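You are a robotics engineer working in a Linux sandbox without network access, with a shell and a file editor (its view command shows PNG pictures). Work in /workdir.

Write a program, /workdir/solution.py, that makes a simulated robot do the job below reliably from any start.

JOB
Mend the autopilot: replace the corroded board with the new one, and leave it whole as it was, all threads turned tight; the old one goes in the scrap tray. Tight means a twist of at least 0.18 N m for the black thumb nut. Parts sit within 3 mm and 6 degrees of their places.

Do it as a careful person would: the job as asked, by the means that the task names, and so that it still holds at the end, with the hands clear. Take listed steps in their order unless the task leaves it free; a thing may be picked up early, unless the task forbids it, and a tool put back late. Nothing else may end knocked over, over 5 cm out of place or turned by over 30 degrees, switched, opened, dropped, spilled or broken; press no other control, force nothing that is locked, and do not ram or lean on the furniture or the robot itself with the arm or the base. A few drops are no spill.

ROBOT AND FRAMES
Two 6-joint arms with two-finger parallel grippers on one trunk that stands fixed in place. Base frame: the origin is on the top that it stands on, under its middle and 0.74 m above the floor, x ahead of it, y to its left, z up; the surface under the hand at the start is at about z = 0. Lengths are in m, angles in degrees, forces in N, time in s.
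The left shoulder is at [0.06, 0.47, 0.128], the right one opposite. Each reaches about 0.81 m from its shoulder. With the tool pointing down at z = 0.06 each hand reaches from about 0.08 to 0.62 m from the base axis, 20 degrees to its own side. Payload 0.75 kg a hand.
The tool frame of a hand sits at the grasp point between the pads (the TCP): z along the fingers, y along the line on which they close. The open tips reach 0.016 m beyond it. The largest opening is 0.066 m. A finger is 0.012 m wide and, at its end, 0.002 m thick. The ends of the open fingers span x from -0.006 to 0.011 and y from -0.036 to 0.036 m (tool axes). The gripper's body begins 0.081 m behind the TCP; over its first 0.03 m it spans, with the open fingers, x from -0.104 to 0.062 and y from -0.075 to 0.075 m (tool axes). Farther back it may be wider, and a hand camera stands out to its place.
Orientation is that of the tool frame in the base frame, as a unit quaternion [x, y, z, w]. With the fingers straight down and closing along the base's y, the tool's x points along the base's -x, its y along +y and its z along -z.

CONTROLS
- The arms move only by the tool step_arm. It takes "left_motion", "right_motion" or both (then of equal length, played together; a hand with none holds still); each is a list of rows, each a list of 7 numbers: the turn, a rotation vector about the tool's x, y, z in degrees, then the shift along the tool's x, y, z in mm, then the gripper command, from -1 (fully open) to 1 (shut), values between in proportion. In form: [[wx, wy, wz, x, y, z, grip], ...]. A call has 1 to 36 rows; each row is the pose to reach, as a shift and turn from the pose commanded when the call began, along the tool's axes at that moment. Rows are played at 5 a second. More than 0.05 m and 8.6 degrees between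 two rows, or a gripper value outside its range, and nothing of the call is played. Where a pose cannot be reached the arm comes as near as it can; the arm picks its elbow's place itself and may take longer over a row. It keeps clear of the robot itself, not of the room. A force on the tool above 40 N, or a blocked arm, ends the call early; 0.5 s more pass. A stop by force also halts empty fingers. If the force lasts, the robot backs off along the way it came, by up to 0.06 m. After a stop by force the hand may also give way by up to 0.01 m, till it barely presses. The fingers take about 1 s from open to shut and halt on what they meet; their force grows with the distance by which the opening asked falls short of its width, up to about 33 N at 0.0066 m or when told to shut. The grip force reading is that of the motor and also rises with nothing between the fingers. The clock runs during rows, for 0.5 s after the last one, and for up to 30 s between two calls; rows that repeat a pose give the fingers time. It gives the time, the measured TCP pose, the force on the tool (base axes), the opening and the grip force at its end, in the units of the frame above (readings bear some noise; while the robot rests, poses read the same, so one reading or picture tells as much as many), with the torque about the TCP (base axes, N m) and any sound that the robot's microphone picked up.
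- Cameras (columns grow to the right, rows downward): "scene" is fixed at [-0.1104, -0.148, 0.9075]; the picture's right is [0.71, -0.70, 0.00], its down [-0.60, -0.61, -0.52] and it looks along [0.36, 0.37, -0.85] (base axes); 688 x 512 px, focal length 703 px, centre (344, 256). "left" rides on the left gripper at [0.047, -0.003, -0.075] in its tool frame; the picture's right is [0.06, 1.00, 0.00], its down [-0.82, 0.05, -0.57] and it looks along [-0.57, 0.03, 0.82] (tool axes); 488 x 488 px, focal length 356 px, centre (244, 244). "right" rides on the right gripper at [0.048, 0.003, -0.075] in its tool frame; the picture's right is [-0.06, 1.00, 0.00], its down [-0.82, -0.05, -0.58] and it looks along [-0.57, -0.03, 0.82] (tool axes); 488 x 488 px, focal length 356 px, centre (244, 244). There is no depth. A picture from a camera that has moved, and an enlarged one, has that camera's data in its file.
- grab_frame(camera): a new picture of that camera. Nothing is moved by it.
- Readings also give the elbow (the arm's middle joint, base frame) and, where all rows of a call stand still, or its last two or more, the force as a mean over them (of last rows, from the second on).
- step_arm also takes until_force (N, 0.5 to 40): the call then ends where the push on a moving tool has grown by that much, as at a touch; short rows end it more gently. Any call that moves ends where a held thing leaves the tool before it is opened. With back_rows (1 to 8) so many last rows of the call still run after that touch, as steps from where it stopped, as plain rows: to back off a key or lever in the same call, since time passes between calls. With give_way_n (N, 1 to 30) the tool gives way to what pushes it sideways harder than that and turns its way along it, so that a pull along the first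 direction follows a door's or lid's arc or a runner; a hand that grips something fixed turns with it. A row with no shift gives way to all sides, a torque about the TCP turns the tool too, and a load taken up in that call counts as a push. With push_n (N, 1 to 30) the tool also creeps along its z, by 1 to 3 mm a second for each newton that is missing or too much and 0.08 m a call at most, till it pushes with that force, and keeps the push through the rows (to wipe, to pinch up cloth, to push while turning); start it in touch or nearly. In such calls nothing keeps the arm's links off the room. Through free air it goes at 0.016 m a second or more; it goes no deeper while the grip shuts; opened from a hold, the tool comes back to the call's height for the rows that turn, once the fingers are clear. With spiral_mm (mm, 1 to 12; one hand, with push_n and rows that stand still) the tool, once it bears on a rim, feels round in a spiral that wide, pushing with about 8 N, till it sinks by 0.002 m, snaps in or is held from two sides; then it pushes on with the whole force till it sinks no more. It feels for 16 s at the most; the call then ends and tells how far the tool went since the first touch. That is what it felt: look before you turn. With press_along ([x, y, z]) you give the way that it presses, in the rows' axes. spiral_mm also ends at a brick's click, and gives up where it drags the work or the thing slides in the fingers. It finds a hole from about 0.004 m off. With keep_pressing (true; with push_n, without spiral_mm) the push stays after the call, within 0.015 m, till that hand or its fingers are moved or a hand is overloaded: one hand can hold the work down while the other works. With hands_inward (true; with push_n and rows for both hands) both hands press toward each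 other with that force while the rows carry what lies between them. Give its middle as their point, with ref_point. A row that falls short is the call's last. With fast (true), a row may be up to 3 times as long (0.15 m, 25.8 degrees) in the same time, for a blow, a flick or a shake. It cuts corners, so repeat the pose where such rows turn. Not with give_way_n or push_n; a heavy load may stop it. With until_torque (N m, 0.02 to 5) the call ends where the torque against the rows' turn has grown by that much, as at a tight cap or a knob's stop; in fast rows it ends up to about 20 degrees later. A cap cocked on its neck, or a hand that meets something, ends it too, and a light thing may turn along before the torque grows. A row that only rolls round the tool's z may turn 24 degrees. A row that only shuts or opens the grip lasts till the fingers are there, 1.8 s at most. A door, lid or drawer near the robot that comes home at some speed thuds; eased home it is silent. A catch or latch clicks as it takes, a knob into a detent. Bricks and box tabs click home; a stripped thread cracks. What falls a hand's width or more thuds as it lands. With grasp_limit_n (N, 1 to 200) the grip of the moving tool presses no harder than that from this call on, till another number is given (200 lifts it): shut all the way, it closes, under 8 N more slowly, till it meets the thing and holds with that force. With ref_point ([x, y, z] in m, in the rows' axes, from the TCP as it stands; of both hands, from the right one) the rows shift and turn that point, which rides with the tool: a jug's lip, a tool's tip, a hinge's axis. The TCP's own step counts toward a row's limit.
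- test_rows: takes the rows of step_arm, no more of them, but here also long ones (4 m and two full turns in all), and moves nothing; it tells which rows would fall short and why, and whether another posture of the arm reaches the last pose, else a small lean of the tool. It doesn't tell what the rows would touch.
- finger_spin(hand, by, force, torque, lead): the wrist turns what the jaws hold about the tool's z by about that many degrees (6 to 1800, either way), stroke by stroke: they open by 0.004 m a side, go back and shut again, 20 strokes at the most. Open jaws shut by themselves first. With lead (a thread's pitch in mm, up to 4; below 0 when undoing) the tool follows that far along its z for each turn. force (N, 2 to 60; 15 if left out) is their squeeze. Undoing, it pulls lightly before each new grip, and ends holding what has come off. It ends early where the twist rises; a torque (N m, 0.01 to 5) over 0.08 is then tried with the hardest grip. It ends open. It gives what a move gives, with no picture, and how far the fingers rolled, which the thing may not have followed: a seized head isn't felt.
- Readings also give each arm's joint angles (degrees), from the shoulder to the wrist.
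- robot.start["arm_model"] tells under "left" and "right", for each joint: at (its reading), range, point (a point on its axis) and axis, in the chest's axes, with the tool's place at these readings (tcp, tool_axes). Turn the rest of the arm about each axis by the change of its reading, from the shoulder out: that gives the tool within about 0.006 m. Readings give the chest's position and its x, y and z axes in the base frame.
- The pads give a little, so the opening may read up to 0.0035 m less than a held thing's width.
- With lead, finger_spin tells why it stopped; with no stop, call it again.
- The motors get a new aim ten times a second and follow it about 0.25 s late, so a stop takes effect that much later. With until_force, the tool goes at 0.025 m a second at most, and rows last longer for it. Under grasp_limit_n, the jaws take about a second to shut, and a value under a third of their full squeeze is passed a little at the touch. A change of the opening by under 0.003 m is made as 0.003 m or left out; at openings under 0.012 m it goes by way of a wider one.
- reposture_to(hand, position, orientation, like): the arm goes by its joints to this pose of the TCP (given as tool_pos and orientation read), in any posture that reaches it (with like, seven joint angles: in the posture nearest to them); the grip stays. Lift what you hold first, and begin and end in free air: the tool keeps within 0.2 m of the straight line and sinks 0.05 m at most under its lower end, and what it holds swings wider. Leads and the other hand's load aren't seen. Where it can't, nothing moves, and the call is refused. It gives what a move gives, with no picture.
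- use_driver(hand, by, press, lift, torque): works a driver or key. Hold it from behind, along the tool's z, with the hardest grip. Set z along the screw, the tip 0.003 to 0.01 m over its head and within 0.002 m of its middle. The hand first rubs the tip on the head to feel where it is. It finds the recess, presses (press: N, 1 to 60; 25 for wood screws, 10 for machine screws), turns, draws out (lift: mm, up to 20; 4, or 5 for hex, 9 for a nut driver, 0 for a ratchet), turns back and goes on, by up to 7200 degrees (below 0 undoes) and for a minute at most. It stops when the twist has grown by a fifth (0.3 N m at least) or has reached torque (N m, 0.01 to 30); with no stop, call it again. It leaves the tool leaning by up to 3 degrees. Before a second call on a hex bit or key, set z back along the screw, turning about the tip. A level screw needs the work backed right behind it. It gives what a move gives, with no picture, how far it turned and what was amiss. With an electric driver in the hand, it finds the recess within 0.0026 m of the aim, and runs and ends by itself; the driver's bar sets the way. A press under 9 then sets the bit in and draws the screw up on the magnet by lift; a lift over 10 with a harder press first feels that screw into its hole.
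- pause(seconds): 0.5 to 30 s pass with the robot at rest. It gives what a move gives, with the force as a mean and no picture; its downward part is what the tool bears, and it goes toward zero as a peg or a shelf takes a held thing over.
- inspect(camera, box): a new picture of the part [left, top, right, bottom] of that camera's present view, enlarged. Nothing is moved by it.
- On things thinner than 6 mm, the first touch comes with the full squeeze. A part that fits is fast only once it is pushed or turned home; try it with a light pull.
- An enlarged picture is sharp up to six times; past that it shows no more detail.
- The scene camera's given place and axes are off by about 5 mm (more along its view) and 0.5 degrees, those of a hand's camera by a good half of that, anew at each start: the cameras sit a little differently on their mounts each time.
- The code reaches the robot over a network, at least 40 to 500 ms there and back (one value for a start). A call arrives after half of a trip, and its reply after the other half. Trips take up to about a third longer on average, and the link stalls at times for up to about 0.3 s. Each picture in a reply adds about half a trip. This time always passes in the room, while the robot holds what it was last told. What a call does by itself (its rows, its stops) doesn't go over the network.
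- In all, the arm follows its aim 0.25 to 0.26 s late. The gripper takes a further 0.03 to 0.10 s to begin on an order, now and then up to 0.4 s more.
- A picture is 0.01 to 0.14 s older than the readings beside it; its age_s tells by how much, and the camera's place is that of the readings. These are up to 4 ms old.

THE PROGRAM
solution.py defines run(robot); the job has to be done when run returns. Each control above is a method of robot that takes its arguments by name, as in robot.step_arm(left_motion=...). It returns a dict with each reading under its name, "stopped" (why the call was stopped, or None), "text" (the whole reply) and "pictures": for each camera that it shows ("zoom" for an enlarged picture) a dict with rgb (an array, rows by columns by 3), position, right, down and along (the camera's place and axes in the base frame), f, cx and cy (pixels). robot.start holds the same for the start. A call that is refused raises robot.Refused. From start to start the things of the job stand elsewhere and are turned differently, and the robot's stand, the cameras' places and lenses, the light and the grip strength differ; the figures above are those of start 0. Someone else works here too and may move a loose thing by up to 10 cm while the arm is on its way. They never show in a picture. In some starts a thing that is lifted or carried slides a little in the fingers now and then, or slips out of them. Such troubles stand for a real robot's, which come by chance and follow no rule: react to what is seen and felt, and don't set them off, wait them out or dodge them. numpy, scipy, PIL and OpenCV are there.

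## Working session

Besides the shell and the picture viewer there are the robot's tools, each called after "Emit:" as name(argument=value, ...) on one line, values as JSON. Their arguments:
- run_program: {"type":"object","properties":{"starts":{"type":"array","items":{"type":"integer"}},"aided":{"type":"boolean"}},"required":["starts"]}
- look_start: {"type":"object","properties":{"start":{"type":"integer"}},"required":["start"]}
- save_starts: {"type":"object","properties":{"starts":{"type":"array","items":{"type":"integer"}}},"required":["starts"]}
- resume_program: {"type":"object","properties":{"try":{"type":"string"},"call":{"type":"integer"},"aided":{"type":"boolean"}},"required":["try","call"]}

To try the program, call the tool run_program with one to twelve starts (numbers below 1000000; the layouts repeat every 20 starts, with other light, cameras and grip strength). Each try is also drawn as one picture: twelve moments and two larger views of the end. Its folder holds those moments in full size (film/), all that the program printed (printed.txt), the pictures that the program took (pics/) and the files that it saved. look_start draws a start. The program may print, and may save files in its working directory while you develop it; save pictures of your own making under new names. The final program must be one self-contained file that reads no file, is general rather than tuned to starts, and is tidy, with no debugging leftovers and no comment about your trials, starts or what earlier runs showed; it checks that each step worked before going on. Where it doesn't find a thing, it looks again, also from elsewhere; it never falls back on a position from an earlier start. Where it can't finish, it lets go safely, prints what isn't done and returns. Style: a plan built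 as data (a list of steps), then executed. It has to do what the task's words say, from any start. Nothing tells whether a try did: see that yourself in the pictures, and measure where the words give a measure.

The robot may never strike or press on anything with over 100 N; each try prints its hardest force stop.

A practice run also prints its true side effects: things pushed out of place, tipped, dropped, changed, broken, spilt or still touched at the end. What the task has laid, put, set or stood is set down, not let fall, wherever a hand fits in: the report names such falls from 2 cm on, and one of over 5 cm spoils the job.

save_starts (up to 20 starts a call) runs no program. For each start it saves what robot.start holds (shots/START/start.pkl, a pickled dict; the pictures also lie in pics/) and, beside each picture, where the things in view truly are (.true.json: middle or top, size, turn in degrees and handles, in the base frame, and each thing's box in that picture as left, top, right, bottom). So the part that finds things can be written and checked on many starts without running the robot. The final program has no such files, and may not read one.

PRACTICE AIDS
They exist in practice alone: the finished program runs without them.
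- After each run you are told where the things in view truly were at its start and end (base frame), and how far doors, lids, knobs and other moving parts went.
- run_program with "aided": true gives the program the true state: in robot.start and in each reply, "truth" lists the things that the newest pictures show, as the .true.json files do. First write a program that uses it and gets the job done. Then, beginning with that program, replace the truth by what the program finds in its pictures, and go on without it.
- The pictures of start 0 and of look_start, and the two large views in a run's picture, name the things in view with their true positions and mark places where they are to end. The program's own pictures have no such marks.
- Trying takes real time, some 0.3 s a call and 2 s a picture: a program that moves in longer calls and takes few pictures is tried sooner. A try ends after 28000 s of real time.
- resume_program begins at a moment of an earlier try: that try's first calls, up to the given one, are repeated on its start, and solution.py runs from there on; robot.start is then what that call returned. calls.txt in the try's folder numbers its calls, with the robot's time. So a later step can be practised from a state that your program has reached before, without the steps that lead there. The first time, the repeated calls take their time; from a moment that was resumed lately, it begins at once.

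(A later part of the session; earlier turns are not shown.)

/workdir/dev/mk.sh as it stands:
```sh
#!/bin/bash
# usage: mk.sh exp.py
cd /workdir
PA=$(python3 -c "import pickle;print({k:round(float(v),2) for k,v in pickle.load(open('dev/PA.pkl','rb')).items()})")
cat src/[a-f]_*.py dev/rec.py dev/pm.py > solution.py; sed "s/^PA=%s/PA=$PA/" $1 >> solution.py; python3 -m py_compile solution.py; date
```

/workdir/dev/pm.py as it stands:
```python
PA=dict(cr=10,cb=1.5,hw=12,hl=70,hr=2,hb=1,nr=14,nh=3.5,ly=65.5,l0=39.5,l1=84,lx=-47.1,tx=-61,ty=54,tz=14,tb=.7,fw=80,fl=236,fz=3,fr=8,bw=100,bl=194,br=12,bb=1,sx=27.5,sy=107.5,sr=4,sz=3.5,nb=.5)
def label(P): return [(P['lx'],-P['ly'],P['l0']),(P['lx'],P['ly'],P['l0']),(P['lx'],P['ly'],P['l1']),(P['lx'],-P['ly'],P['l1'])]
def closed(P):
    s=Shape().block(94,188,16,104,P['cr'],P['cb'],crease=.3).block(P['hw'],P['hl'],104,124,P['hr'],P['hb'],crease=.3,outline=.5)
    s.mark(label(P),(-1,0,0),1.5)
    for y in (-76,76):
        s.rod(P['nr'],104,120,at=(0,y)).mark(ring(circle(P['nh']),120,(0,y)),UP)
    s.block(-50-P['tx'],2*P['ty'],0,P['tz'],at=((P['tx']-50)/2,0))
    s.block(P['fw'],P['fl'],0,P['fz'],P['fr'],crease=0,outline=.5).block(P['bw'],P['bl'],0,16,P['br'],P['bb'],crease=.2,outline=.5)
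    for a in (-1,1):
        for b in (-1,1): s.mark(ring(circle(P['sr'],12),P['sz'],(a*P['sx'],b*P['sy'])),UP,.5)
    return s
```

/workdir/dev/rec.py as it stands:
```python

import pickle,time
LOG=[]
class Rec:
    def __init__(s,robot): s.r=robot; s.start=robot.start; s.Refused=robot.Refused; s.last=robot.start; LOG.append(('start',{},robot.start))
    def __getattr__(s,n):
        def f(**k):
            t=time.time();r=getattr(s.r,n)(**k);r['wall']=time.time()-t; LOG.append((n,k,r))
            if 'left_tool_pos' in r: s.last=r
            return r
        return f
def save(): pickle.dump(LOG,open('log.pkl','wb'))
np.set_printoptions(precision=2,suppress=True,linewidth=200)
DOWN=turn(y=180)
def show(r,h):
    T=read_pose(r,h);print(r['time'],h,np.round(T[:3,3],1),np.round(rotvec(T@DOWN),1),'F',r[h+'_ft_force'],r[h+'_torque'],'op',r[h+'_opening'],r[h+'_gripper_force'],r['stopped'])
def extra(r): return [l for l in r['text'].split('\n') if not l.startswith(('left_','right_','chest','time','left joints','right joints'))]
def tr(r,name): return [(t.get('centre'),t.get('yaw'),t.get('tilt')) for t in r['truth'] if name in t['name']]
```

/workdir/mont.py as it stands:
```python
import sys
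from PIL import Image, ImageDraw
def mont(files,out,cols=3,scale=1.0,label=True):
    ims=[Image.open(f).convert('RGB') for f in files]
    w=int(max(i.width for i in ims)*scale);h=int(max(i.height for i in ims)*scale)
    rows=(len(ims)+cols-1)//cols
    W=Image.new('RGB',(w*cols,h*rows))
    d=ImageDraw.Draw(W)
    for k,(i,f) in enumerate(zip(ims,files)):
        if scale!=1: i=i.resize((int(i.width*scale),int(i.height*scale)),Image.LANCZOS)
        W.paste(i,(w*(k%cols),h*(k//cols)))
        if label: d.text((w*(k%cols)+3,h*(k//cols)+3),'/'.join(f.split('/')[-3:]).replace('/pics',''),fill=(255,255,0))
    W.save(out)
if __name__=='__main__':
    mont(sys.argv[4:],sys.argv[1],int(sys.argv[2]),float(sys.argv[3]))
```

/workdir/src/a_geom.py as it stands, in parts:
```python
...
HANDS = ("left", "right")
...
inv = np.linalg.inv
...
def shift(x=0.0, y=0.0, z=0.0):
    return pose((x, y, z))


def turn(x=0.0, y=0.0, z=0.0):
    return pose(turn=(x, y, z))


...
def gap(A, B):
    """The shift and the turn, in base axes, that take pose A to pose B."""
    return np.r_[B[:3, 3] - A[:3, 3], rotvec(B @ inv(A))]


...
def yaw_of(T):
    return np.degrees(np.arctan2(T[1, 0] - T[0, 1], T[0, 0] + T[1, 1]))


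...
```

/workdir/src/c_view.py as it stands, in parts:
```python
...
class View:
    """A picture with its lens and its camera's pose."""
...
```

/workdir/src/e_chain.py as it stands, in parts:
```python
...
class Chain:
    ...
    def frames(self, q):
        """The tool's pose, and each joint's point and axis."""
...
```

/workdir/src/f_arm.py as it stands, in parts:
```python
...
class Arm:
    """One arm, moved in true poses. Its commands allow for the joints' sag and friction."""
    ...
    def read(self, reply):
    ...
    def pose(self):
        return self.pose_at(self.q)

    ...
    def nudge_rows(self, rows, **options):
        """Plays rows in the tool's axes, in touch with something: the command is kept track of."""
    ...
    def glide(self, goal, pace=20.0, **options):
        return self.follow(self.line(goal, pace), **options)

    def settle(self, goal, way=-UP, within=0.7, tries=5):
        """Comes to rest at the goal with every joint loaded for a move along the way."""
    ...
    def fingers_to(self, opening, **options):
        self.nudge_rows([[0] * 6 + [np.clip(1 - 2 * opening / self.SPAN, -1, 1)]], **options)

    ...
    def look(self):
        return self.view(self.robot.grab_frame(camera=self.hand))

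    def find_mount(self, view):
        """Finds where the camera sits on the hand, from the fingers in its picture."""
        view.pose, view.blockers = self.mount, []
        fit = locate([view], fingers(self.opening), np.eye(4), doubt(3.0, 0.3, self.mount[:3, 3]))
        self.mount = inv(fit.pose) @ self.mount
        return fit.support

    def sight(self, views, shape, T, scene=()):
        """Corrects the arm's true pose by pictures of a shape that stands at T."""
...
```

View /workdir/start0/pics/000_scene.png

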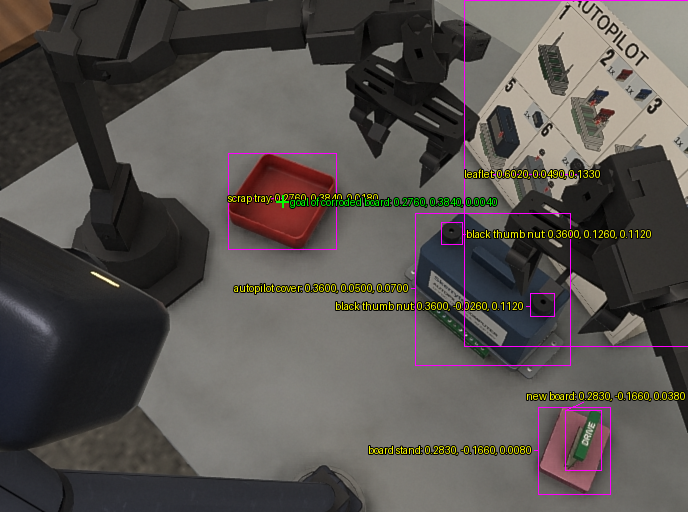

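```bash
cd /workdir; ls runs/007_start3 runs/007_start3/pics; cat runs/007_start3/printed.txt | cut -c1-400; cat shots/3/pics/*scene*.true.json 2>/dev/null | head -80; ls shots/3 shots/3/pics
```

```text
runs/007_start3:
calls.txt
film
film.png
log.pkl
pics
printed.txt
solution.py

runs/007_start3/pics:
000_left.json
000_left.png
000_right.json
000_right.png
000_scene.json
000_scene.png
005_left.json
005_left.png
008_left.json
008_left.png
105_left.json
105_left.png
0.9845887500149104 [ 46.69  -1.43 -73.44]
0.9574794369856068 [ 46.85   4.11 -74.05]
glide [ 0.   -0.2   1.   -0.08  0.08 -0.49]
0.6873979088591545 331.1883124883406 [ 0.74 -1.99 -1.91  0.68 -0.74 -2.85]
glide [ 0.03  0.22 -0.2   0.09 -0.13  0.67]
0.6870862415912641 409.7782344850299 [ 0.73 -0.05 -0.32 -0.06 -0.11  0.07]
settle [ 0.68  0.58 -0.4  -0.17  0.15 -0.05] 5 [0.3  0.6  0.49 0.12 0.12 0.36]
settle [-0.02 -0.45  0.73 -0.25 -0.26 -0.13] 4 [0.3  0.6  0.46 0.12 0.12 0.36]
settle [-0.12 -0.02 -0.71 -0.01  0.31  0.28] 1 [0.3  0.6  0.45 0.12 0.12 0.36]
settle [ 0.19  0.07 -0.03  0.04 -0.02  0.02]
down [ 0.24  0.46 -0.92  0.08  0.08  0.21]
settle [ 0.24  0.46 -0.92  0.08  0.08  0.21]
0 open 27.0 27.0 27.0 z 121.8 122.5 122.6 [0.03, -0.15, -0.1] [-1.8  2.7 -7.5] [0.08 0.23] [([0.31, 0.076, 0.113], -152.0, 0), ([0.31, -0.076, 0.112], -90.0, 0)] [] 58.8
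1 open 26.700000000000003 26.700000000000003 26.700000000000003 z 121.1 121.5 121.6 [0.11, -0.03, -0.13] [ 1.2  1.6 -7.5] [-0.38 -0.43] [([0.31, 0.076, 0.114], 147.0, 0), ([0.31, -0.076, 0.112], -90.0, 0)] [] 71.2
2 open 26.700000000000003 26.700000000000003 26.700000000000003 z 121.1 121.7 121.7 [0.07, 0.06, -0.14] [  0.2   2.2 -10.2] [-0.15 -0.21] [([0.31, 0.076, 0.115], 85.0, 0), ([0.31, -0.076, 0.112], -90.0, 0)] [] 83.6
3 open 26.700000000000003 26.700000000000003 26.700000000000003 z 121.2 122.0 122.1 [0.05, 0.0, -0.11] [ -1.6   2.  -10.7] [-0.29 -0.03] [([0.31, 0.076, 0.115], 23.0, 0), ([0.31, -0.076, 0.112], -90.0, 0)] [] 96.4
4 open 26.4 26.4 26.4 z 120.5 121.2 121.3 [-0.02, 0.05, -0.09] [  0.9   0.9 -11.5] [-0.01  0.5 ] [([0.31, 0.076, 0.116], -40.0, 0), ([0.31, -0.076, 0.112], -90.0, 0)] [] 108.7
5 open 26.1 26.1 26.1 z 120.4 121.1 121.2 [-0.1, -0.05, -0.1] [ -0.6   3.1 -13. ] [-0.69 -1.42] [([0.31, 0.076, 0.117], -104.0, 0), ([0.31, -0.076, 0.112], -90.0, 0)] [] 121.0
6 open 26.1 26.1 26.1 z 121.1 121.9 122.1 [-0.05, -0.06, -0.09] [-0.1  1.3 -9.7] [0.03 0.35] [([0.31, 0.076, 0.118], -166.0, 0), ([0.31, -0.076, 0.112], -90.0, 0)] [] 133.3
7 open 25.5 24.9 24.9 z 120.1 120.1 122.8 [-0.03, -0.11, -0.1] [ 0.7 -0.9 -3.6] [-2.27 -0.58] [([0.308, 0.078, 0.121], 134.0, 1), ([0.31, -0.076, 0.112], -90.0, 0)] [] 145.7
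8 open 26.1 26.1 26.1 z 121.3 121.7 123.9 [0.08, -0.04, -0.09] [ 1.  -0.2 -2.7] [-1.85 -0.23] [([0.309, 0.078, 0.121], 73.0, 1), ([0.31, -0.076, 0.112], -90.0, 0)] [] 158.1
9 open 26.4 26.4 26.4 z 123.3 123.9 128.1 [-0.01, -0.07, -0.06] [-1.7  2.8 -2. ] [-1.74 -1.1 ] [([0.309, 0.077, 0.123], 12.0, 2), ([0.31, -0.076, 0.112], -90.0, 0)] [] 170.4
[([0.309, 0.076, 0.147], 12.0, 2), ([0.31, -0.076, 0.112], -90.0, 0)] 26.4
step_arm [2.09 2.4  2.71 1.01 0.85 1.   0.85 0.84 1.17 0.93 0.97 1.06 0.99 0.63 1.23 0.98 1.01 1.39 0.92 0.89 4.94 1.62 1.58 1.   1.54 1.76 5.37 1.62 1.97 1.11 1.94 1.67 6.27 1.74 1.01 0.94 2.16 1.46 3.51
 2.49 1.76 1.17 2.94 1.75 3.93 1.19 1.3  0.99 2.65 1.39 4.38 1.36 1.75 1.22 2.75 1.18 4.22 1.44 1.27 1.83 3.17 1.27 5.68 1.93 2.02 1.34 2.48 1.06 5.35 1.46 1.13 1.69 3.09 1.35 5.16 1.78 2.43]
grab_frame [0.72 0.71 0.99]
{"time_s": 0.0, "things": [{"name": "autopilot cover", "centre": [0.31, 0.0, 0.07], "size": [0.188, 0.094, 0.108], "yaw": -90.0, "tilt": 0, "foot_top_z": [0.016, 0.124], "box": [256, 162, 364, 275]}, {"name": "new board", "centre": [0.175, -0.212, 0.038], "size": [0.012, 0.064, 0.066], "yaw": -115.0, "tilt": 0, "foot_top_z": [0.005, 0.071], "box": [432, 174, 455, 217]}, {"name": "black thumb nut", "centre": [0.31, 0.076, 0.112], "size": [0.028, 0.028, 0.016], "yaw": -90.0, "tilt": 0, "foot_top_z": [0.104, 0.12], "box": [271, 217, 288, 234]}, {"name": "black thumb nut", "centre": [0.31, -0.076, 0.112], "size": [0.028, 0.028, 0.016], "yaw": -90.0, "tilt": 0, "foot_top_z": [0.104, 0.12], "box": [333, 167, 349, 183]}, {"name": "scrap tray", "top": [0.153, 0.261, 0.004], "size": [0.12, 0.12], "yaw": -97.0}, {"name": "board stand", "centre": [0.175, -0.212, 0.008], "size": [0.064, 0.09, 0.015], "yaw": -115.0, "tilt": 0, "foot_top_z": [0.0, 0.015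], "box": [415, 188, 465, 232]}, {"name": "scrap tray", "centre": [0.153, 0.261, 0.018], "size": [0.13, 0.13, 0.035], "yaw": -97.0, "tilt": 0, "foot_top_z": [0.0, 0.035], "box": [213, 330, 321, 439]}, {"name": "leaflet", "centre": [0.572, -0.051, 0.133], "size": [0.42, 0.193, 0.265], "yaw": -89.0, "tilt": 0, "foot_top_z": [0.0, 0.265], "box": [99, 0, 344, 237]}]}shots/3:
pics
start.pkl

shots/3/pics:
000_left.json
000_left.png
000_left.true.json
000_right.json
000_right.png
000_right.true.json
000_scene.json
000_scene.png
000_scene.true.json
```

```bash
cd /workdir; cat >> dev/rec.py <<'EOF'
def checkpoint(name,state):
    import copy
    class P(pickle.Pickler):
        def persistent_id(s,o): return 'R' if isinstance(o,Rec) else None
    n=sum(1 for m,k,r in LOG if m!='start')+OFFSET[0]
    P(open(f'ck_{name}.pkl','wb')).dump(state);print('CHECKPOINT',name,'call',n)
OFFSET=[0]
def restore(path,R):
    class U(pickle.Unpickler):
        def persistent_load(s,i): return R
        def find_class(s,m,n): return globals()[n] if n in globals() and isinstance(globals()[n],type) and not m.startswith(('numpy','scipy')) else super().find_class(m,n)
    return U(open(path,'rb')).load()
EOF
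cat > dev/e6.py <<'EOF'
PA=%s
def roll_rows(a0,a1,z,g):
    n=int(np.ceil(abs(a1-a0)/23.5));return [[0,0,a0+(a1-a0)*(i+1)/n,0,0,z,g] for i in range(n)]
def run(robot):
    R=Rec(robot);print(__name__,__file__ if '__file__' in globals() else None)
    import os;print(os.getcwd(),os.path.exists('/workdir/dev/PA.pkl'))
    try:
        A={h:Arm(R,h) for h in HANDS};T=shift(*np.array(tr(R.start,'cover')[0][0][:2])*1000);S=closed(PA)
        for h in HANDS: print(A[h].find_mount(View(R.start['pictures'][h])),A[h].mount[:3,3],A[h].chain.limits.tolist())
        A['right'].glide(shift(250,-350,250)@DOWN)
        for h,s in (('left',1),('right',-1)):
            a=A[h]
            G=T@shift(0,76*s,123)@turn(z=-90*s)@DOWN
            for off in ((0,30*s,70),(0,0,25)):
                goal=shift(*off)@G;a.glide(goal)
                p=a.pose;f=a.sight([a.look()],S,T);print(f.support,f.count,gap(p,a.pose))
            sg=np.sign(a.chain.frames(a.q)[2][5]@a.pose[:3,2]);print('sg',sg,a.q)
            a.fingers_to(40)
            a.nudge_rows(roll_rows(0,(-160-a.q[5])*sg,0,a.grip))
            G=G@turn(z=yaw_of(inv(G)@a.pose))
            a.glide(shift(z=20)@G);a.glide(G,8);print('down',gap(a.pose,G));print('settle',a.settle(G))
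            op=1-2*38/66;W=320*sg
            for i in range(14):
                if i==0: rows=[[0,0,0,0,0,0,1]]+roll_rows(0,W,0,1)
                else:
                    dz=pull
                    rows=[[0,0,0,0,0,dz,1],[0,0,0,0,0,dz,op]]+roll_rows(0,-W,dz,op)+[[0,0,-W,0,0,dz,1]]+roll_rows(-W,0,dz,1)
                r=a.nudge_rows(rows);z1=a.pose[2,3];pull=-0.8
                if i>=5:
                    a.nudge_rows([[0,0,0,0,0,-4],[0,0,0,0,0,-8]]);pull=7.2
                z2=a.pose[2,3]
                print(i,'open',a.opening,'z',round(z1,1),round(z2,1),r[h+'_torque'],a.force,(inv(G)@a.pose)[:2,3],tr(r,'nut'),extra(r),r['time'])
                if z2-z1>1.5: break
            a.glide(shift(z=30)@a.pose,8)
            a.nudge_rows(roll_rows(0,-yaw_of(inv(turn(z=-90*s)@DOWN)@a.pose)%360-(360 if sg>0 else 0),0,1));print(a.q)
            a.look();print(tr(R.last,'nut'),a.opening)
            P=shift(200,120*s,19)@turn(z=-90*s)@DOWN
            a.glide(shift(z=150)@P);a.glide(shift(z=20)@P);a.look()
            print(a.glide(shift(z=-8)@P,4,until_force=5),a.pose[:3,3],a.force,extra(a.reply))
            a.fingers_to(45);a.glide(shift(z=40)@P);a.look();print(tr(LOG[-1][2],'nut'))
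            a.glide(shift(z=150)@P)
            a.glide(shift(250,350*s,230)@turn(z=-90*s)@DOWN)
        checkpoint('nuts',A)
        a=A['left'];h='left'
        G=T@shift(0,0,123)@turn(x=-25)@turn(z=-90)@DOWN
        for off in ((0,0,115),(0,0,60),(0,0,25)):
            goal=shift(*off)@G;a.glide(goal)
            p=a.pose;f=a.sight([a.look()],S,T);print(f.support,f.count,gap(p,a.pose))
        a.glide(G,8);print('settle',a.settle(G));a.sight([a.look()],S,T);show(a.reply,h)
        a.fingers_to(0);show(a.reply,h);a.look()
        for z in (10,30,60,90,120):
            a.glide(shift(z=z)@G,8);show(a.reply,h);print(gap(a.pose,shift(z=z)@G),tr(a.reply,'cover'))
        a.look();R.grab_frame(camera='scene')
        a.glide(shift(0,250,120)@G);R.grab_frame(camera='scene');a.look()
        checkpoint('lifted',A)
        b=A['right']
        for P in (shift(0,-110,200)@turn(z=90),shift(-100,-60,170)@turn(z=30),shift(0,-40,190)@turn(x=15)@turn(z=90)):
            b.glide(T@P@DOWN);b.look();print(LOG[-1][2]['truth'])
    finally: save()
EOF
dev/mk.sh dev/e6.py
```

```text
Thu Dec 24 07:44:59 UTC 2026
```

Emit:
run_program(starts=[3], aided=true)

```text
start 3: the program crashed; ended at 163 s after 52 calls; force stops 0; side effects: pilot nut is still touched; picture: runs/008_start3/film.png
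truly, at the start (base frame, m): autopilot cover middle [0.31, 0.0, 0.07], turned -90.0 degrees; new board middle [0.175, -0.212, 0.038], turned -115.0 degrees; black thumb nut middle [0.31, 0.076, 0.112], turned -90.0 degrees; black thumb nut middle [0.31, -0.076, 0.112], turned -90.0 degrees; scrap tray top [0.153, 0.261, 0.004], turned -97.0 degrees; board stand middle [0.175, -0.212, 0.008], turned -115.0 degrees; scrap tray middle [0.153, 0.261, 0.018], turned -97.0 degrees; leaflet middle [0.572, -0.051, 0.133], turned -89.0 degrees
truly, at the end (base frame, m): autopilot cover middle [0.31, 0.0, 0.07], turned -90.0 degrees; new board middle [0.175, -0.212, 0.038], turned -115.0 degrees; black thumb nut middle [0.199, 0.12, 0.008], turned 154.0 degrees; black thumb nut middle [0.31, -0.076, 0.112], turned -136.0 degrees; scrap tray top [0.153, 0.261, 0.004], turned -97.0 degrees; board stand middle [0.175, -0.212, 0.008], turned -115.0 degrees; scrap tray middle [0.153, 0.261, 0.018], turned -97.0 degrees; leaflet middle [0.572, -0.051, 0.133], turned -89.0 degrees
 as the arm can: row 3 (row 3: joint 6 at its end (1 is at the shoulder); short by 0.001 m and 23.0 degrees)'] 153.9
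3 open 34.8 z 127.3 127.3 [0.08, -0.03, -0.13] [ 10.9 -13.2   3.7] [-2.7  37.83] [([0.199, 0.12, 0.008], 154.0, 0), ([0.31, -0.076, 0.112], -136.0, 0)] ['right hand out of reach, approached as far as the arm can: row 3 (row 3: joint 6 at its end (1 is at the shoulder); short by 0.001 m and 23.0 degrees)'] 156.3
4 open 34.8 z 127.7 127.7 [-0.09, 0.12, -0.1] [13.6 -9.9  7.4] [-3.26 37.7 ] [([0.199, 0.12, 0.008], 154.0, 0), ([0.31, -0.076, 0.112], -136.0, 0)] ['right hand out of reach, approached as far as the arm can: row 3 (row 3: joint 6 at its end (1 is at the shoulder); short by 0.001 m and 23.0 degrees)'] 158.8
5 open 0.0 z 128.8 130.6 [0.08, -0.07, -0.1] [  3.7 -10.7  -3.3] [-11.21  17.14] [([0.199, 0.12, 0.008], 154.0, 0), ([0.31, -0.076, 0.112], -136.0, 0)] ['right hand out of reach, approached as far as the arm can: row 3 (row 3: joint 6 at its end (1 is at the shoulder); short by 0.001 m and 23.0 degrees)'] 161.3
Traceback (most recent call last):
  File "solution.py", line 746, in run
    a.glide(shift(z=30)@a.pose,8)
    ~~~~~~~^^^^^^^^^^^^^^^^^^^^^^
  File "solution.py", line 616, in glide
    return self.follow(self.line(goal, pace), **options)
           ~~~~~~~~~~~^^^^^^^^^^^^^^^^^^^^^^^^^^^^^^^^^^
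  File "solution.py", line 597, in follow
    return self.play(path + path[-1:], **options)
           ~~~~~~~~~^^^^^^^^^^^^^^^^^^^^^^^^^^^^^
  File "solution.py", line 558, in play
    stopped = self.call("step_arm", **{self.hand + "_motion": rows}, **options)["stopped"]
              ~~~~~~~~~^^^^^^^^^^^^^^^^^^^^^^^^^^^^^^^^^^^^^^^^^^^^^^^^^^^^^^^^
  File "solution.py", line 572, in call
    return self.read(getattr(self.robot, control)(**arguments))
                     ~~~~~~~~~~~~~~~~~~~~~~~~~~~~^^^^^^^^^^^^^
  File "solution.py", line 678, in f
    t=time.time();r=getattr(s.r,n)(**k);r['wall']=time.time()-t; LOG.append((n,k,r))
                    ~~~~~~~~~~~~~~^^^^^
Refused: row 1 steps farther than a row can; nothing moved
```

```bash
cd /workdir; cut -c1-420 runs/008_start3/printed.txt | head -50; cat runs/008_start3/calls.txt | head -60
```

```text
<run_path> solution.py
/workdir/runs/008_start3 True
0.9845887500149104 [ 46.69  -1.43 -73.44] [[-175.0, 175.0], [-104.0, 70.0], [2.0, 178.0], [-175.0, 175.0], [-105.0, 126.0], [-175.0, 175.0]]
0.9574794369856068 [ 46.85   4.11 -74.05] [[-175.0, 175.0], [-104.0, 70.0], [2.0, 178.0], [-175.0, 175.0], [-105.0, 126.0], [-175.0, 175.0]]
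0.7054304082654567 339.7352846206439 [ 0.92 -1.97 -2.06  0.73 -0.71 -2.81]
0.6903228674804941 413.22726847382376 [ 0.86  0.23 -0.31 -0.12 -0.16  0.01]
sg -1.0 [ 57.18  21.83  74.74   0.85  83.62 -30.45]
down [ 0.89  1.27 -0.76  0.01  0.05  0.08]
settle [ 0.37 -1.34  0.53 -0.39 -0.06  0.08]
0 open 26.4 z 123.1 123.1 [0.0, -0.02, -0.08] [0.3 1.3 6.8] [-0.67 -0.4 ] [([0.31, 0.076, 0.113], -130.0, 0), ([0.31, -0.076, 0.112], -90.0, 0)] [] 41.5
1 open 27.0 z 123.2 123.2 [0.11, -0.14, -0.08] [0.6 0.7 3.4] [-0.02  0.11] [([0.31, 0.076, 0.114], -171.0, 0), ([0.31, -0.076, 0.112], -90.0, 0)] [] 49.4
2 open 26.1 z 123.4 123.4 [0.05, 0.03, -0.1] [0.5 1.1 2.1] [-0.14 -0.05] [([0.31, 0.076, 0.115], 147.0, 0), ([0.31, -0.076, 0.112], -90.0, 0)] [] 57.3
3 open 26.700000000000003 z 123.7 123.7 [0.01, -0.08, -0.09] [-0.9  2.9  4.8] [-1.17 -1.05] [([0.31, 0.076, 0.116], 107.0, 0), ([0.31, -0.076, 0.112], -90.0, 0)] [] 65.6
4 open 26.700000000000003 z 124.1 124.1 [0.02, 0.07, -0.09] [0.2 0.4 4. ] [-0.65 -0.55] [([0.31, 0.076, 0.116], 65.0, 0), ([0.31, -0.076, 0.112], -90.0, 0)] [] 73.5
5 open 26.1 z 124.6 124.6 [-0.03, -0.1, -0.1] [-0.3  1.  -9.7] [-0.13 -0.21] [([0.31, 0.076, 0.117], 25.0, 0), ([0.31, -0.076, 0.112], -90.0, 0)] [] 81.4
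6 open 26.700000000000003 z 123.0 125.7 [-0.05, -0.01, -0.07] [ 0.1  1.  -2.1] [-1.93 -0.58] [([0.31, 0.076, 0.118], -15.0, 0), ([0.31, -0.076, 0.112], -90.0, 0)] [] 90.6
[ 57.24  22.05  72.5    1.04  86.41 -29.55]
[([0.309, 0.077, 0.153], 154.0, 1), ([0.31, -0.076, 0.112], -90.0, 0)] 26.700000000000003
stopped in row 11 (left hand): the force on the tool changed by as much as was asked; the commanded pose now lies on the row's line, as far along as the tool got [198.73 119.2   16.08] [-0.5  0.4  0.4] ["stopped in row 11 (left hand): the force on the tool changed by as much as was asked; the commanded pose now lies on the row's line, as far along as the tool got"]
[([0.199, 0.12, 0.008], 154.0, 0), ([0.31, -0.076, 0.112], -90.0, 0)]
0.6881117231148696 336.2113879139253 [-5.42  6.79  0.03  2.35  0.08 -2.61]
0.6650719561744116 389.8651807094401 [-0.06  0.26 -0.22 -0.1  -0.09 -0.01]
sg 1.0 [ 57.11  22.64  73.87  -1.29  84.93 -35.4 ]
down [0.74 0.94 1.03 0.18 0.06 0.09]
settle [-0.41  0.35  0.49 -0.12 -0.14  0.09]
0 open 0.0 z 120.9 120.9 [-0.09, -0.02, -0.09] [2.  3.1 2.3] [-19.91  -8.57] [([0.199, 0.12, 0.008], 154.0, 0), ([0.31, -0.076, 0.112], -137.0, 0)] ['stopped in row 11 (right hand): the held thing left the tool; the commanded pose is now the measured one'] 147.7
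1 open 35.4 z 125.5 125.5 [0.05, -0.01, -0.45] [13.8 -9.5 -1.5] [ 1.83 37.93] [([0.199, 0.12, 0.008], 154.0, 0), ([0.31, -0.076, 0.112], -136.0, 0)] ['right hand out of reach, approached as far as the arm can: row 13 (row 13: joint 6 at its end (1 is at the shoulder); short by 0.002 m and 12.0 degrees)'] 151.6
2 open 35.1 z 126.3 126.3 [0.13, -0.02, -0.19] [13.5 -9.2  3. ] [-0.93 37.96] [([0.199, 0.12, 0.008], 154.0, 0), ([0.31, -0.076, 0.112], -136.0, 0)] ['right hand out of reach, approached as far as the arm can: row 3 (row 3: joint 6 at its end (1 is at the shoulder); short by 0.001 m and 23.0 degrees)'] 153.9
3 open 34.8 z 127.3 127.3 [0.08, -0.03, -0.13] [ 10.9 -13.2   3.7] [-2.7  37.83] [([0.199, 0.12, 0.008], 154.0, 0), ([0.31, -0.076, 0.112], -136.0, 0)] ['right hand out of reach, approached as far as the arm can: row 3 (row 3: joint 6 at its end (1 is at the shoulder); short by 0.001 m and 23.0 degrees)'] 156.3
4 open 34.8 z 127.7 127.7 [-0.09, 0.12, -0.1] [13.6 -9.9  7.4] [-3.26 37.7 ] [([0.199, 0.12, 0.008], 154.0, 0), ([0.31, -0.076, 0.112], -136.0, 0)] ['right hand out of reach, approached as far as the arm can: row 3 (row 3: joint 6 at its end (1 is at the shoulder); short by 0.001 m and 23.0 degrees)'] 158.8
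5 open 0.0 z 128.8 130.6 [0.08, -0.07, -0.1] [  3.7 -10.7  -3.3] [-11.21  17.14] [([0.199, 0.12, 0.008], 154.0, 0), ([0.31, -0.076, 0.112], -136.0, 0)] ['right hand out of reach, approached as far as the arm can: row 3 (row 3: joint 6 at its end (1 is at the shoulder); short by 0.001 m and 23.0 degrees)'] 161.3
Traceback (most recent call last):
  File "solution.py", line 746, in run
    a.glide(shift(z=30)@a.pose,8)
    ~~~~~~~^^^^^^^^^^^^^^^^^^^^^^
  File "solution.py", line 616, in glide
    return self.follow(self.line(goal, pace), **options)
           ~~~~~~~~~~~^^^^^^^^^^^^^^^^^^^^^^^^^^^^^^^^^^
  File "solution.py", line 597, in follow
    return self.play(path + path[-1:], **options)
           ~~~~~~~~~^^^^^^^^^^^^^^^^^^^^^^^^^^^^^
  File "solution.py", line 558, in play
    stopped = self.call("step_arm", **{self.hand + "_motion": rows}, **options)["stopped"]
              ~~~~~~~~~^^^^^^^^^^^^^^^^^^^^^^^^^^^^^^^^^^^^^^^^^^^^^^^^^^^^^^^^
  File "solution.py", line 572, in call
    return self.read(getattr(self.robot, control)(**arguments))
1 5.2 s step_arm
2 10.8 s step_arm
3 11.2 s grab_frame
4 18.5 s step_arm
5 18.8 s grab_frame
6 20.9 s step_arm
7 23.0 s step_arm
8 24.7 s step_arm
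9 26.8 s step_arm
10 28.9 s step_arm
11 31.0 s step_arm
12 33.1 s step_arm
13 35.2 s step_arm
14 37.3 s step_arm
15 41.5 s step_arm
16 49.4 s step_arm
17 57.3 s step_arm
18 65.6 s step_arm
19 73.5 s step_arm
20 81.4 s step_arm
21 82.7 s step_arm
22 90.6 s step_arm
23 91.9 s step_arm
24 94.4 s step_arm
25 97.2 s step_arm
26 97.6 s grab_frame
27 100.9 s step_arm
28 104.2 s step_arm
29 104.6 s grab_frame
30 108.0 s step_arm
31 109.5 s step_arm
32 111.5 s step_arm
33 111.9 s grab_frame
34 115.2 s step_arm
35 120.1 s step_arm
36 125.6 s step_arm
37 126.0 s grab_frame
38 133.4 s step_arm
39 133.9 s grab_frame
40 136.0 s step_arm
41 138.1 s step_arm
42 139.8 s step_arm
43 141.9 s step_arm
44 144.0 s step_arm
45 147.7 s step_arm
46 151.6 s step_arm
47 153.9 s step_arm
48 156.3 s step_arm
49 158.8 s step_arm
50 161.3 s step_arm
51 162.7 s step_arm
```

View /workdir/runs/008_start3/film.png

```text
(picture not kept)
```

```bash
cd /workdir; python3 - <<'EOF'
s=open('dev/rec.py').read()
s=s.replace("""    def __init__(s,robot): s.r=robot; s.start=robot.start; s.Refused=robot.Refused; s.last=robot.start; LOG.append(('start',{},robot.start))
    def __getattr__(s,n):
        def f(**k):
            t=time.time();r=getattr(s.r,n)(**k);r['wall']=time.time()-t; LOG.append((n,k,r))
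""","""    def __init__(s,robot,replay=None):
        s.r=robot; s.start=robot.start; s.Refused=robot.Refused; s.old=[]
        if replay:
            import glob
            s.old=pickle.load(open(glob.glob(f'/workdir/runs/{replay[0]}*/log.pkl')[0],'rb'))[:replay[1]+1];s.start=s.old[0][2]
        s.last=s.start; LOG.append(('start',{},s.start))
    def __getattr__(s,n):
        def f(**k):
            if len(LOG)<len(s.old):
                m,k0,r=s.old[len(LOG)];assert m==n,(m,n,len(LOG))
            else:
                t=time.time();r=getattr(s.r,n)(**k);r['wall']=time.time()-t
            LOG.append((n,k,r))
""")
open('dev/rec.py','w').write(s)
s=open('dev/e6.py').read()
s=s.replace("R=Rec(robot);print(__name__,__file__ if '__file__' in globals() else None)","R=Rec(robot,('008',39))")
s=s.replace("(-160-a.q[5])*sg","(160*sg-a.q[5])*sg").replace("W=320*sg","W=-320")
s=s.replace("-yaw_of(inv(turn(z=-90*s)@DOWN)@a.pose)%360-(360 if sg>0 else 0)","-yaw_of(inv(turn(z=-90*s)@DOWN)@a.pose)%360")
open('dev/e6.py','w').write(s)
EOF
dev/mk.sh dev/e6.py
```

```text
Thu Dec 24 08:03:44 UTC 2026
```

Emit:
resume_program(try="008_start3", call=39, aided=true)

```text
start 3: the program crashed; ended at 247 s after 30 calls; force stops 0; side effects: none; picture: runs/009_start3/film.png
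truly, at the start (base frame, m): autopilot cover middle [0.31, 0.0, 0.07], turned -90.0 degrees; new board middle [0.175, -0.212, 0.038], turned -115.0 degrees; black thumb nut middle [0.31, 0.076, 0.112], turned -90.0 degrees; black thumb nut middle [0.31, -0.076, 0.112], turned -90.0 degrees; scrap tray top [0.153, 0.261, 0.004], turned -97.0 degrees; board stand middle [0.175, -0.212, 0.008], turned -115.0 degrees; scrap tray middle [0.153, 0.261, 0.018], turned -97.0 degrees; leaflet middle [0.572, -0.051, 0.133], turned -89.0 degrees
truly, at the end (base frame, m): autopilot cover middle [0.31, 0.0, 0.07], turned -90.0 degrees; new board middle [0.175, -0.212, 0.038], turned -115.0 degrees; black thumb nut middle [0.199, 0.12, 0.008], turned 154.0 degrees; black thumb nut middle [0.199, -0.119, 0.008], turned -140.0 degrees; scrap tray top [0.153, 0.261, 0.004], turned -97.0 degrees; scrap tray middle [0.153, 0.261, 0.018], turned -97.0 degrees; board stand middle [0.175, -0.212, 0.008], turned -115.0 degrees
61744116 389.8651807094401 [-0.06  0.26 -0.22 -0.1  -0.09 -0.01]
sg 1.0 [ 57.11  22.64  73.87  -1.29  84.93 -35.4 ]
down [-0.48  1.05  0.73  0.23  0.07  0.  ]
settle [-0.09  0.25 -2.06 -0.39  0.3  -0.15]
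0 open 26.1 z 123.8 123.8 [0.21, 0.18, -0.12] [-3.6 -2.4  4. ] [-0.45 -0.4 ] [([0.199, 0.12, 0.008], 154.0, 0), ([0.31, -0.076, 0.113], -131.0, 0)] [] 169.2
1 open 26.700000000000003 z 122.4 122.4 [0.18, -0.05, -0.11] [-2.  -2.   2.4] [-0.72 -1.08] [([0.199, 0.12, 0.008], 154.0, 0), ([0.31, -0.076, 0.114], -171.0, 0)] [] 177.0
2 open 26.700000000000003 z 123.0 123.0 [0.17, 0.06, -0.1] [-2.  -2.2  2.3] [-0.6  -0.58] [([0.199, 0.12, 0.008], 154.0, 0), ([0.31, -0.076, 0.115], 148.0, 0)] [] 185.1
3 open 26.4 z 123.8 123.8 [0.11, 0.18, -0.1] [1.4 1.9 6.5] [-0.94 -1.12] [([0.199, 0.12, 0.008], 154.0, 0), ([0.31, -0.076, 0.116], 107.0, 0)] [] 193.2
4 open 27.0 z 124.2 124.2 [0.16, 0.08, -0.11] [-0.1  1.5  6.9] [-0.99 -1.32] [([0.199, 0.12, 0.008], 154.0, 0), ([0.31, -0.076, 0.116], 66.0, 0)] [] 201.3
5 open 26.4 z 124.7 124.8 [0.22, 0.03, -0.12] [-3.3 -2.1 -8.9] [-0.45 -0.83] [([0.199, 0.12, 0.008], 154.0, 0), ([0.31, -0.076, 0.117], 25.0, 0)] [] 209.2
6 open 26.4 z 125.3 128.8 [0.12, -0.01, -0.07] [-4.3 -4.3 -2.6] [-2.28 -0.71] [([0.199, 0.12, 0.008], 154.0, 0), ([0.31, -0.076, 0.118], -16.0, 0)] [] 218.5
[ 56.99  22.95  70.78  -1.23  88.73 -36.66]
[([0.199, 0.12, 0.008], 154.0, 0), ([0.31, -0.078, 0.154], -140.0, 1)] 26.4
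stopped in row 11 (right hand): the force on the tool changed by as much as was asked; the commanded pose now lies on the row's line, as far along as the tool got [ 199.18 -119.45   16.12] [ 0.4 -1.3 -0.7] ["stopped in row 11 (right hand): the force on the tool changed by as much as was asked; the commanded pose now lies on the row's line, as far along as the tool got"]
[([0.199, 0.12, 0.008], 154.0, 0), ([0.199, -0.119, 0.008], -140.0, 0)]
Traceback (most recent call last):
  File "solution.py", line 764, in run
    checkpoint('nuts',A)
    ~~~~~~~~~~^^^^^^^^^^
  File "solution.py", line 703, in checkpoint
    P(open(f'ck_{name}.pkl','wb')).dump(state);print('CHECKPOINT',name,'call',n)
    ~~~~~~~~~~~~~~~~~~~~~~~~~~~~~~~~~~~^^^^^^^
_pickle.PicklingError: Can't pickle <class '<run_path>.Arm'>: import of module '<run_path>' failed
```

```bash
cd /workdir; python3 - <<'EOF'
s=open('dev/rec.py').read()
i=s.index('def checkpoint')
s=s[:i]+'''OFFSET=[0]
def checkpoint(name,state):
    class P(pickle.Pickler):
        def persistent_id(s,o):
            if isinstance(o,Rec): return 'R'
            if isinstance(o,type) and globals().get(o.__name__) is o and o.__module__==__name__: return o.__name__
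        def reducer_override(s,o):
            if not isinstance(o,(type,Rec)) and type(o).__module__==__name__ and hasattr(o,'__dict__') and globals().get(type(o).__name__) is type(o):
                return (object.__new__,(type(o),),o.__dict__)
            return NotImplemented
    n=len(LOG)-1+OFFSET[0]
    with open(f'ck_{name}.pkl','wb') as f: P(f).dump((n,state))
    print('CHECKPOINT',name,'call',n)
def restore(run,name,R):
    import glob
    class U(pickle.Unpickler):
        def persistent_load(s,i): return R if i=='R' else globals()[i]
    n,state=U(open(glob.glob(f'/workdir/runs/{run}*/ck_{name}.pkl')[0],'rb')).load();OFFSET[0]=n
    return state
'''
open('dev/rec.py','w').write(s)
s=open('dev/e6.py').read()
s=s.replace("('008',39)","('009',69)")
open('dev/e6.py','w').write(s)
EOF
dev/mk.sh dev/e6.py; tail -3 runs/009_start3/calls.txt; head -3 runs/009_start3/calls.txt
cd /tmp; python3 - <<'EOF'
import runpy,pickle
g=runpy.run_path('/workdir/solution.py')
class X: pass
x=X();x.start=pickle.load(open('/workdir/shots/3/start.pkl','rb'));x.Refused=Exception
R=g['Rec'](x);a=g['Arm'](R,'left');g['checkpoint']('t',{'a':a})
print(len(pickle.load(open('/workdir/runs/009_start3/log.pkl','rb'))))
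EOF
```

```text
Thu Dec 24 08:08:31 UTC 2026
67 238.8 s grab_frame
68 241.8 s step_arm
69 247.0 s step_arm
1 5.2 s step_arm
2 10.8 s step_arm
3 11.2 s grab_frame
CHECKPOINT t call 0
70
```

Emit:
resume_program(try="009_start3", call=69, aided=true)

```text
start 3: the program ran to its end; ended at 313 s after 26 calls; force stops 0; side effects: pilot cover is still touched; picture: runs/010_start3/film.png
truly, at the start (base frame, m): autopilot cover middle [0.31, 0.0, 0.07], turned -90.0 degrees; new board middle [0.175, -0.212, 0.038], turned -115.0 degrees; black thumb nut middle [0.31, 0.076, 0.112], turned -90.0 degrees; black thumb nut middle [0.31, -0.076, 0.112], turned -90.0 degrees; scrap tray top [0.153, 0.261, 0.004], turned -97.0 degrees; board stand middle [0.175, -0.212, 0.008], turned -115.0 degrees; scrap tray middle [0.153, 0.261, 0.018], turned -97.0 degrees; leaflet middle [0.572, -0.051, 0.133], turned -89.0 degrees
truly, at the end (base frame, m): retaining bar middle [0.31, 0.0, 0.093], turned -90.0 degrees; autopilot cover middle [0.311, 0.251, 0.193], turned -90.0 degrees; compass board middle [0.31, 0.042, 0.053], turned -90.0 degrees; processor board middle [0.31, -0.042, 0.053], turned -90.0 degrees; new board middle [0.175, -0.212, 0.038], turned -115.0 degrees; black thumb nut middle [0.199, 0.12, 0.008], turned 154.0 degrees; black thumb nut middle [0.199, -0.119, 0.008], turned -140.0 degrees; corroded board middle [0.31, 0.0, 0.053], turned -90.0 degrees; scrap tray top [0.153, 0.261, 0.004], turned -97.0 degrees; leaflet middle [0.572, -0.051, 0.133], turned -89.0 degrees; scrap tray middle [0.153, 0.261, 0.018], turned -97.0 degrees; board stand middle [0.175, -0.212, 0.008], turned -115.0 degrees
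oot_top_z': [0.0, 0.016]}, {'name': 'black thumb nut', 'centre': [0.199, -0.119, 0.008], 'size': [0.028, 0.028, 0.016], 'yaw': -140.0, 'tilt': 0, 'foot_top_z': [0.0, 0.016]}, {'name': 'corroded board', 'centre': [0.31, 0.0, 0.053], 'size': [0.012, 0.064, 0.066], 'yaw': -90.0, 'tilt': 0, 'foot_top_z': [0.02, 0.086]}, {'name': 'scrap tray', 'top': [0.153, 0.261, 0.004], 'size': [0.12, 0.12], 'yaw': -97.0}, {'name': 'board stand', 'centre': [0.175, -0.212, 0.008], 'size': [0.064, 0.09, 0.015], 'yaw': -115.0, 'tilt': 0, 'foot_top_z': [0.0, 0.015]}, {'name': 'scrap tray', 'centre': [0.153, 0.261, 0.018], 'size': [0.13, 0.13, 0.035], 'yaw': -97.0, 'tilt': 0, 'foot_top_z': [0.0, 0.035]}, {'name': 'leaflet', 'centre': [0.572, -0.051, 0.133], 'size': [0.42, 0.193, 0.265], 'yaw': -89.0, 'tilt': 0, 'foot_top_z': [0.0, 0.265]}]
[{'name': 'retaining bar', 'centre': [0.31, 0.0, 0.093], 'size': [0.17, 0.016, 0.012], 'yaw': -90.0, 'tilt': 0, 'foot_top_z': [0.087, 0.099]}, {'name': 'autopilot cover', 'centre': [0.311, 0.251, 0.193], 'size': [0.188, 0.094, 0.108], 'yaw': -90.0, 'tilt': 1, 'foot_top_z': [0.138, 0.248]}, {'name': 'compass board', 'centre': [0.31, 0.042, 0.053], 'size': [0.012, 0.064, 0.066], 'yaw': -90.0, 'tilt': 0, 'foot_top_z': [0.02, 0.086]}, {'name': 'processor board', 'centre': [0.31, -0.042, 0.053], 'size': [0.012, 0.064, 0.066], 'yaw': -90.0, 'tilt': 0, 'foot_top_z': [0.02, 0.086]}, {'name': 'new board', 'centre': [0.175, -0.212, 0.038], 'size': [0.012, 0.064, 0.066], 'yaw': -115.0, 'tilt': 0, 'foot_top_z': [0.005, 0.071]}, {'name': 'black thumb nut', 'centre': [0.199, 0.12, 0.008], 'size': [0.028, 0.028, 0.016], 'yaw': 154.0, 'tilt': 0, 'foot_top_z': [0.0, 0.016]}, {'name': 'black thumb nut', 'centre': [0.199, -0.119, 0.008], 'size': [0.028, 0.028, 0.016], 'yaw': -140.0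, 'tilt': 0, 'foot_top_z': [0.0, 0.016]}, {'name': 'corroded board', 'centre': [0.31, 0.0, 0.053], 'size': [0.012, 0.064, 0.066], 'yaw': -90.0, 'tilt': 0, 'foot_top_z': [0.02, 0.086]}, {'name': 'scrap tray', 'top': [0.153, 0.261, 0.004], 'size': [0.12, 0.12], 'yaw': -97.0}, {'name': 'leaflet', 'centre': [0.572, -0.051, 0.133], 'size': [0.42, 0.193, 0.265], 'yaw': -89.0, 'tilt': 0, 'foot_top_z': [0.0, 0.265]}, {'name': 'scrap tray', 'centre': [0.153, 0.261, 0.018], 'size': [0.13, 0.13, 0.035], 'yaw': -97.0, 'tilt': 0, 'foot_top_z': [0.0, 0.035]}, {'name': 'board stand', 'centre': [0.175, -0.212, 0.008], 'size': [0.064, 0.09, 0.015], 'yaw': -115.0, 'tilt': 0, 'foot_top_z': [0.0, 0.015]}]
```

```bash
cd /workdir; grep -n -A22 'CHECKPOINT nuts' runs/010_start3/printed.txt | cut -c1-260; ls runs/010_start3/pics; python3 mont.py /tmp/m.png 3 1.0 $(ls runs/010_start3/pics/*.png | tail -9)
```

```text
36:CHECKPOINT nuts call 69
37-0.669196473230324 192.39398605371818 [-0.02 -0.49  0.69 -0.08 -0.14 -0.05]
38-0.6629929600788399 249.41795158165957 [-0.87  0.16 -0.29  0.14 -0.54  0.02]
39-0.6326303697398298 254.57046078330748 [ 0.   -0.14  0.14 -0.01 -0.28  0.08]
40-settle [-0.43 -0.03  0.55 -0.06  0.    0.22]
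41-274.8 left [311.3   1.9 125.7] [-21.6 -18.2 -85.3] F [0.1, -0.2, 3.1] [0.03, -0.01, -0.08] op 0.0447 0.1 None
42-277.4 left [311.3   2.4 125.8] [-21.9 -17.9 -85. ] F [-0.8, 2.5, 5.1] [-0.08, 0.0, -0.11] op 0.0136 28.8 None
43-279.7 left [309.9   2.7 129. ] [-21.4 -17.4 -85. ] F [0.5, -2.0, -6.5] [-0.17, -0.08, -0.05] op 0.0136 28.7 None
44-[ 0.71 -0.73  7.05 -0.68 -0.43 -0.24] [([0.309, 0.0, 0.073], -90.0, 1)]
45-282.2 left [309.5   2.3 154.3] [-21.6 -17.9 -85.4] F [1.4, -0.2, -6.7] [-0.12, -0.06, 0.0] op 0.0136 29.1 None
46-[ 1.33 -0.12  1.91 -0.22 -0.21  0.09] [([0.31, -0.001, 0.099], -90.0, 0)]
47-284.7 left [309.4   2.4 186.1] [-21.6 -17.9 -85.5] F [1.2, 0.0, -6.5] [-0.03, -0.05, -0.04] op 0.0136 29.3 None
48-[ 1.65  0.11  0.13 -0.23 -0.25  0.21] [([0.31, -0.001, 0.13], -90.0, 0)]
49-287.2 left [311.6   2.7 216.5] [-21.3 -18.6 -85.4] F [0.6, -0.3, -6.4] [-0.08, -0.01, -0.06] op 0.0136 29.1 None
50-[-0.6   0.1  -0.53 -0.04  0.3  -0.08] [([0.312, -0.001, 0.161], -90.0, 1)]
51-289.7 left [309.9   2.5 244.1] [-21.7 -18.5 -85.9] F [-5.5, 7.7, -6.8] [-0.07, -0.07, -0.05] op 0.0136 28.5 None
52-[0.82 0.51 1.58 0.17 0.03 0.36] [([0.31, -0.002, 0.188], -90.0, 0)]
53-CHECKPOINT lifted call 89
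54-[{'name': 'retaining bar', 'centre': [0.31, 0.0, 0.093], 'size': [0.17, 0.016, 0.012], 'yaw': -90.0, 'tilt': 0, 'foot_top_z': [0.087, 0.099]}, {'name': 'autopilot cover', 'centre': [0.312, 0.251, 0.193], 'size': [0.188, 0.094, 0.108], 'yaw': -90.0, 'tilt': 
55-[{'name': 'retaining bar', 'centre': [0.31, 0.0, 0.093], 'size': [0.17, 0.016, 0.012], 'yaw': -90.0, 'tilt': 0, 'foot_top_z': [0.087, 0.099]}, {'name': 'autopilot cover', 'centre': [0.311, 0.251, 0.193], 'size': [0.188, 0.094, 0.108], 'yaw': -90.0, 'tilt': 
56-[{'name': 'retaining bar', 'centre': [0.31, 0.0, 0.093], 'size': [0.17, 0.016, 0.012], 'yaw': -90.0, 'tilt': 0, 'foot_top_z': [0.087, 0.099]}, {'name': 'autopilot cover', 'centre': [0.311, 0.251, 0.193], 'size': [0.188, 0.094, 0.108], 'yaw': -90.0, 'tilt': 
100_left.json
100_left.png
102_left.json
102_left.png
104_left.json
104_left.png
106_left.json
106_left.png
108_left.json
108_left.png
115_left.json
115_left.png
116_scene.json
116_scene.png
118_scene.json
118_scene.png
119_left.json
119_left.png
121_right.json
121_right.png
123_right.json
123_right.png
125_right.json
125_right.png
```

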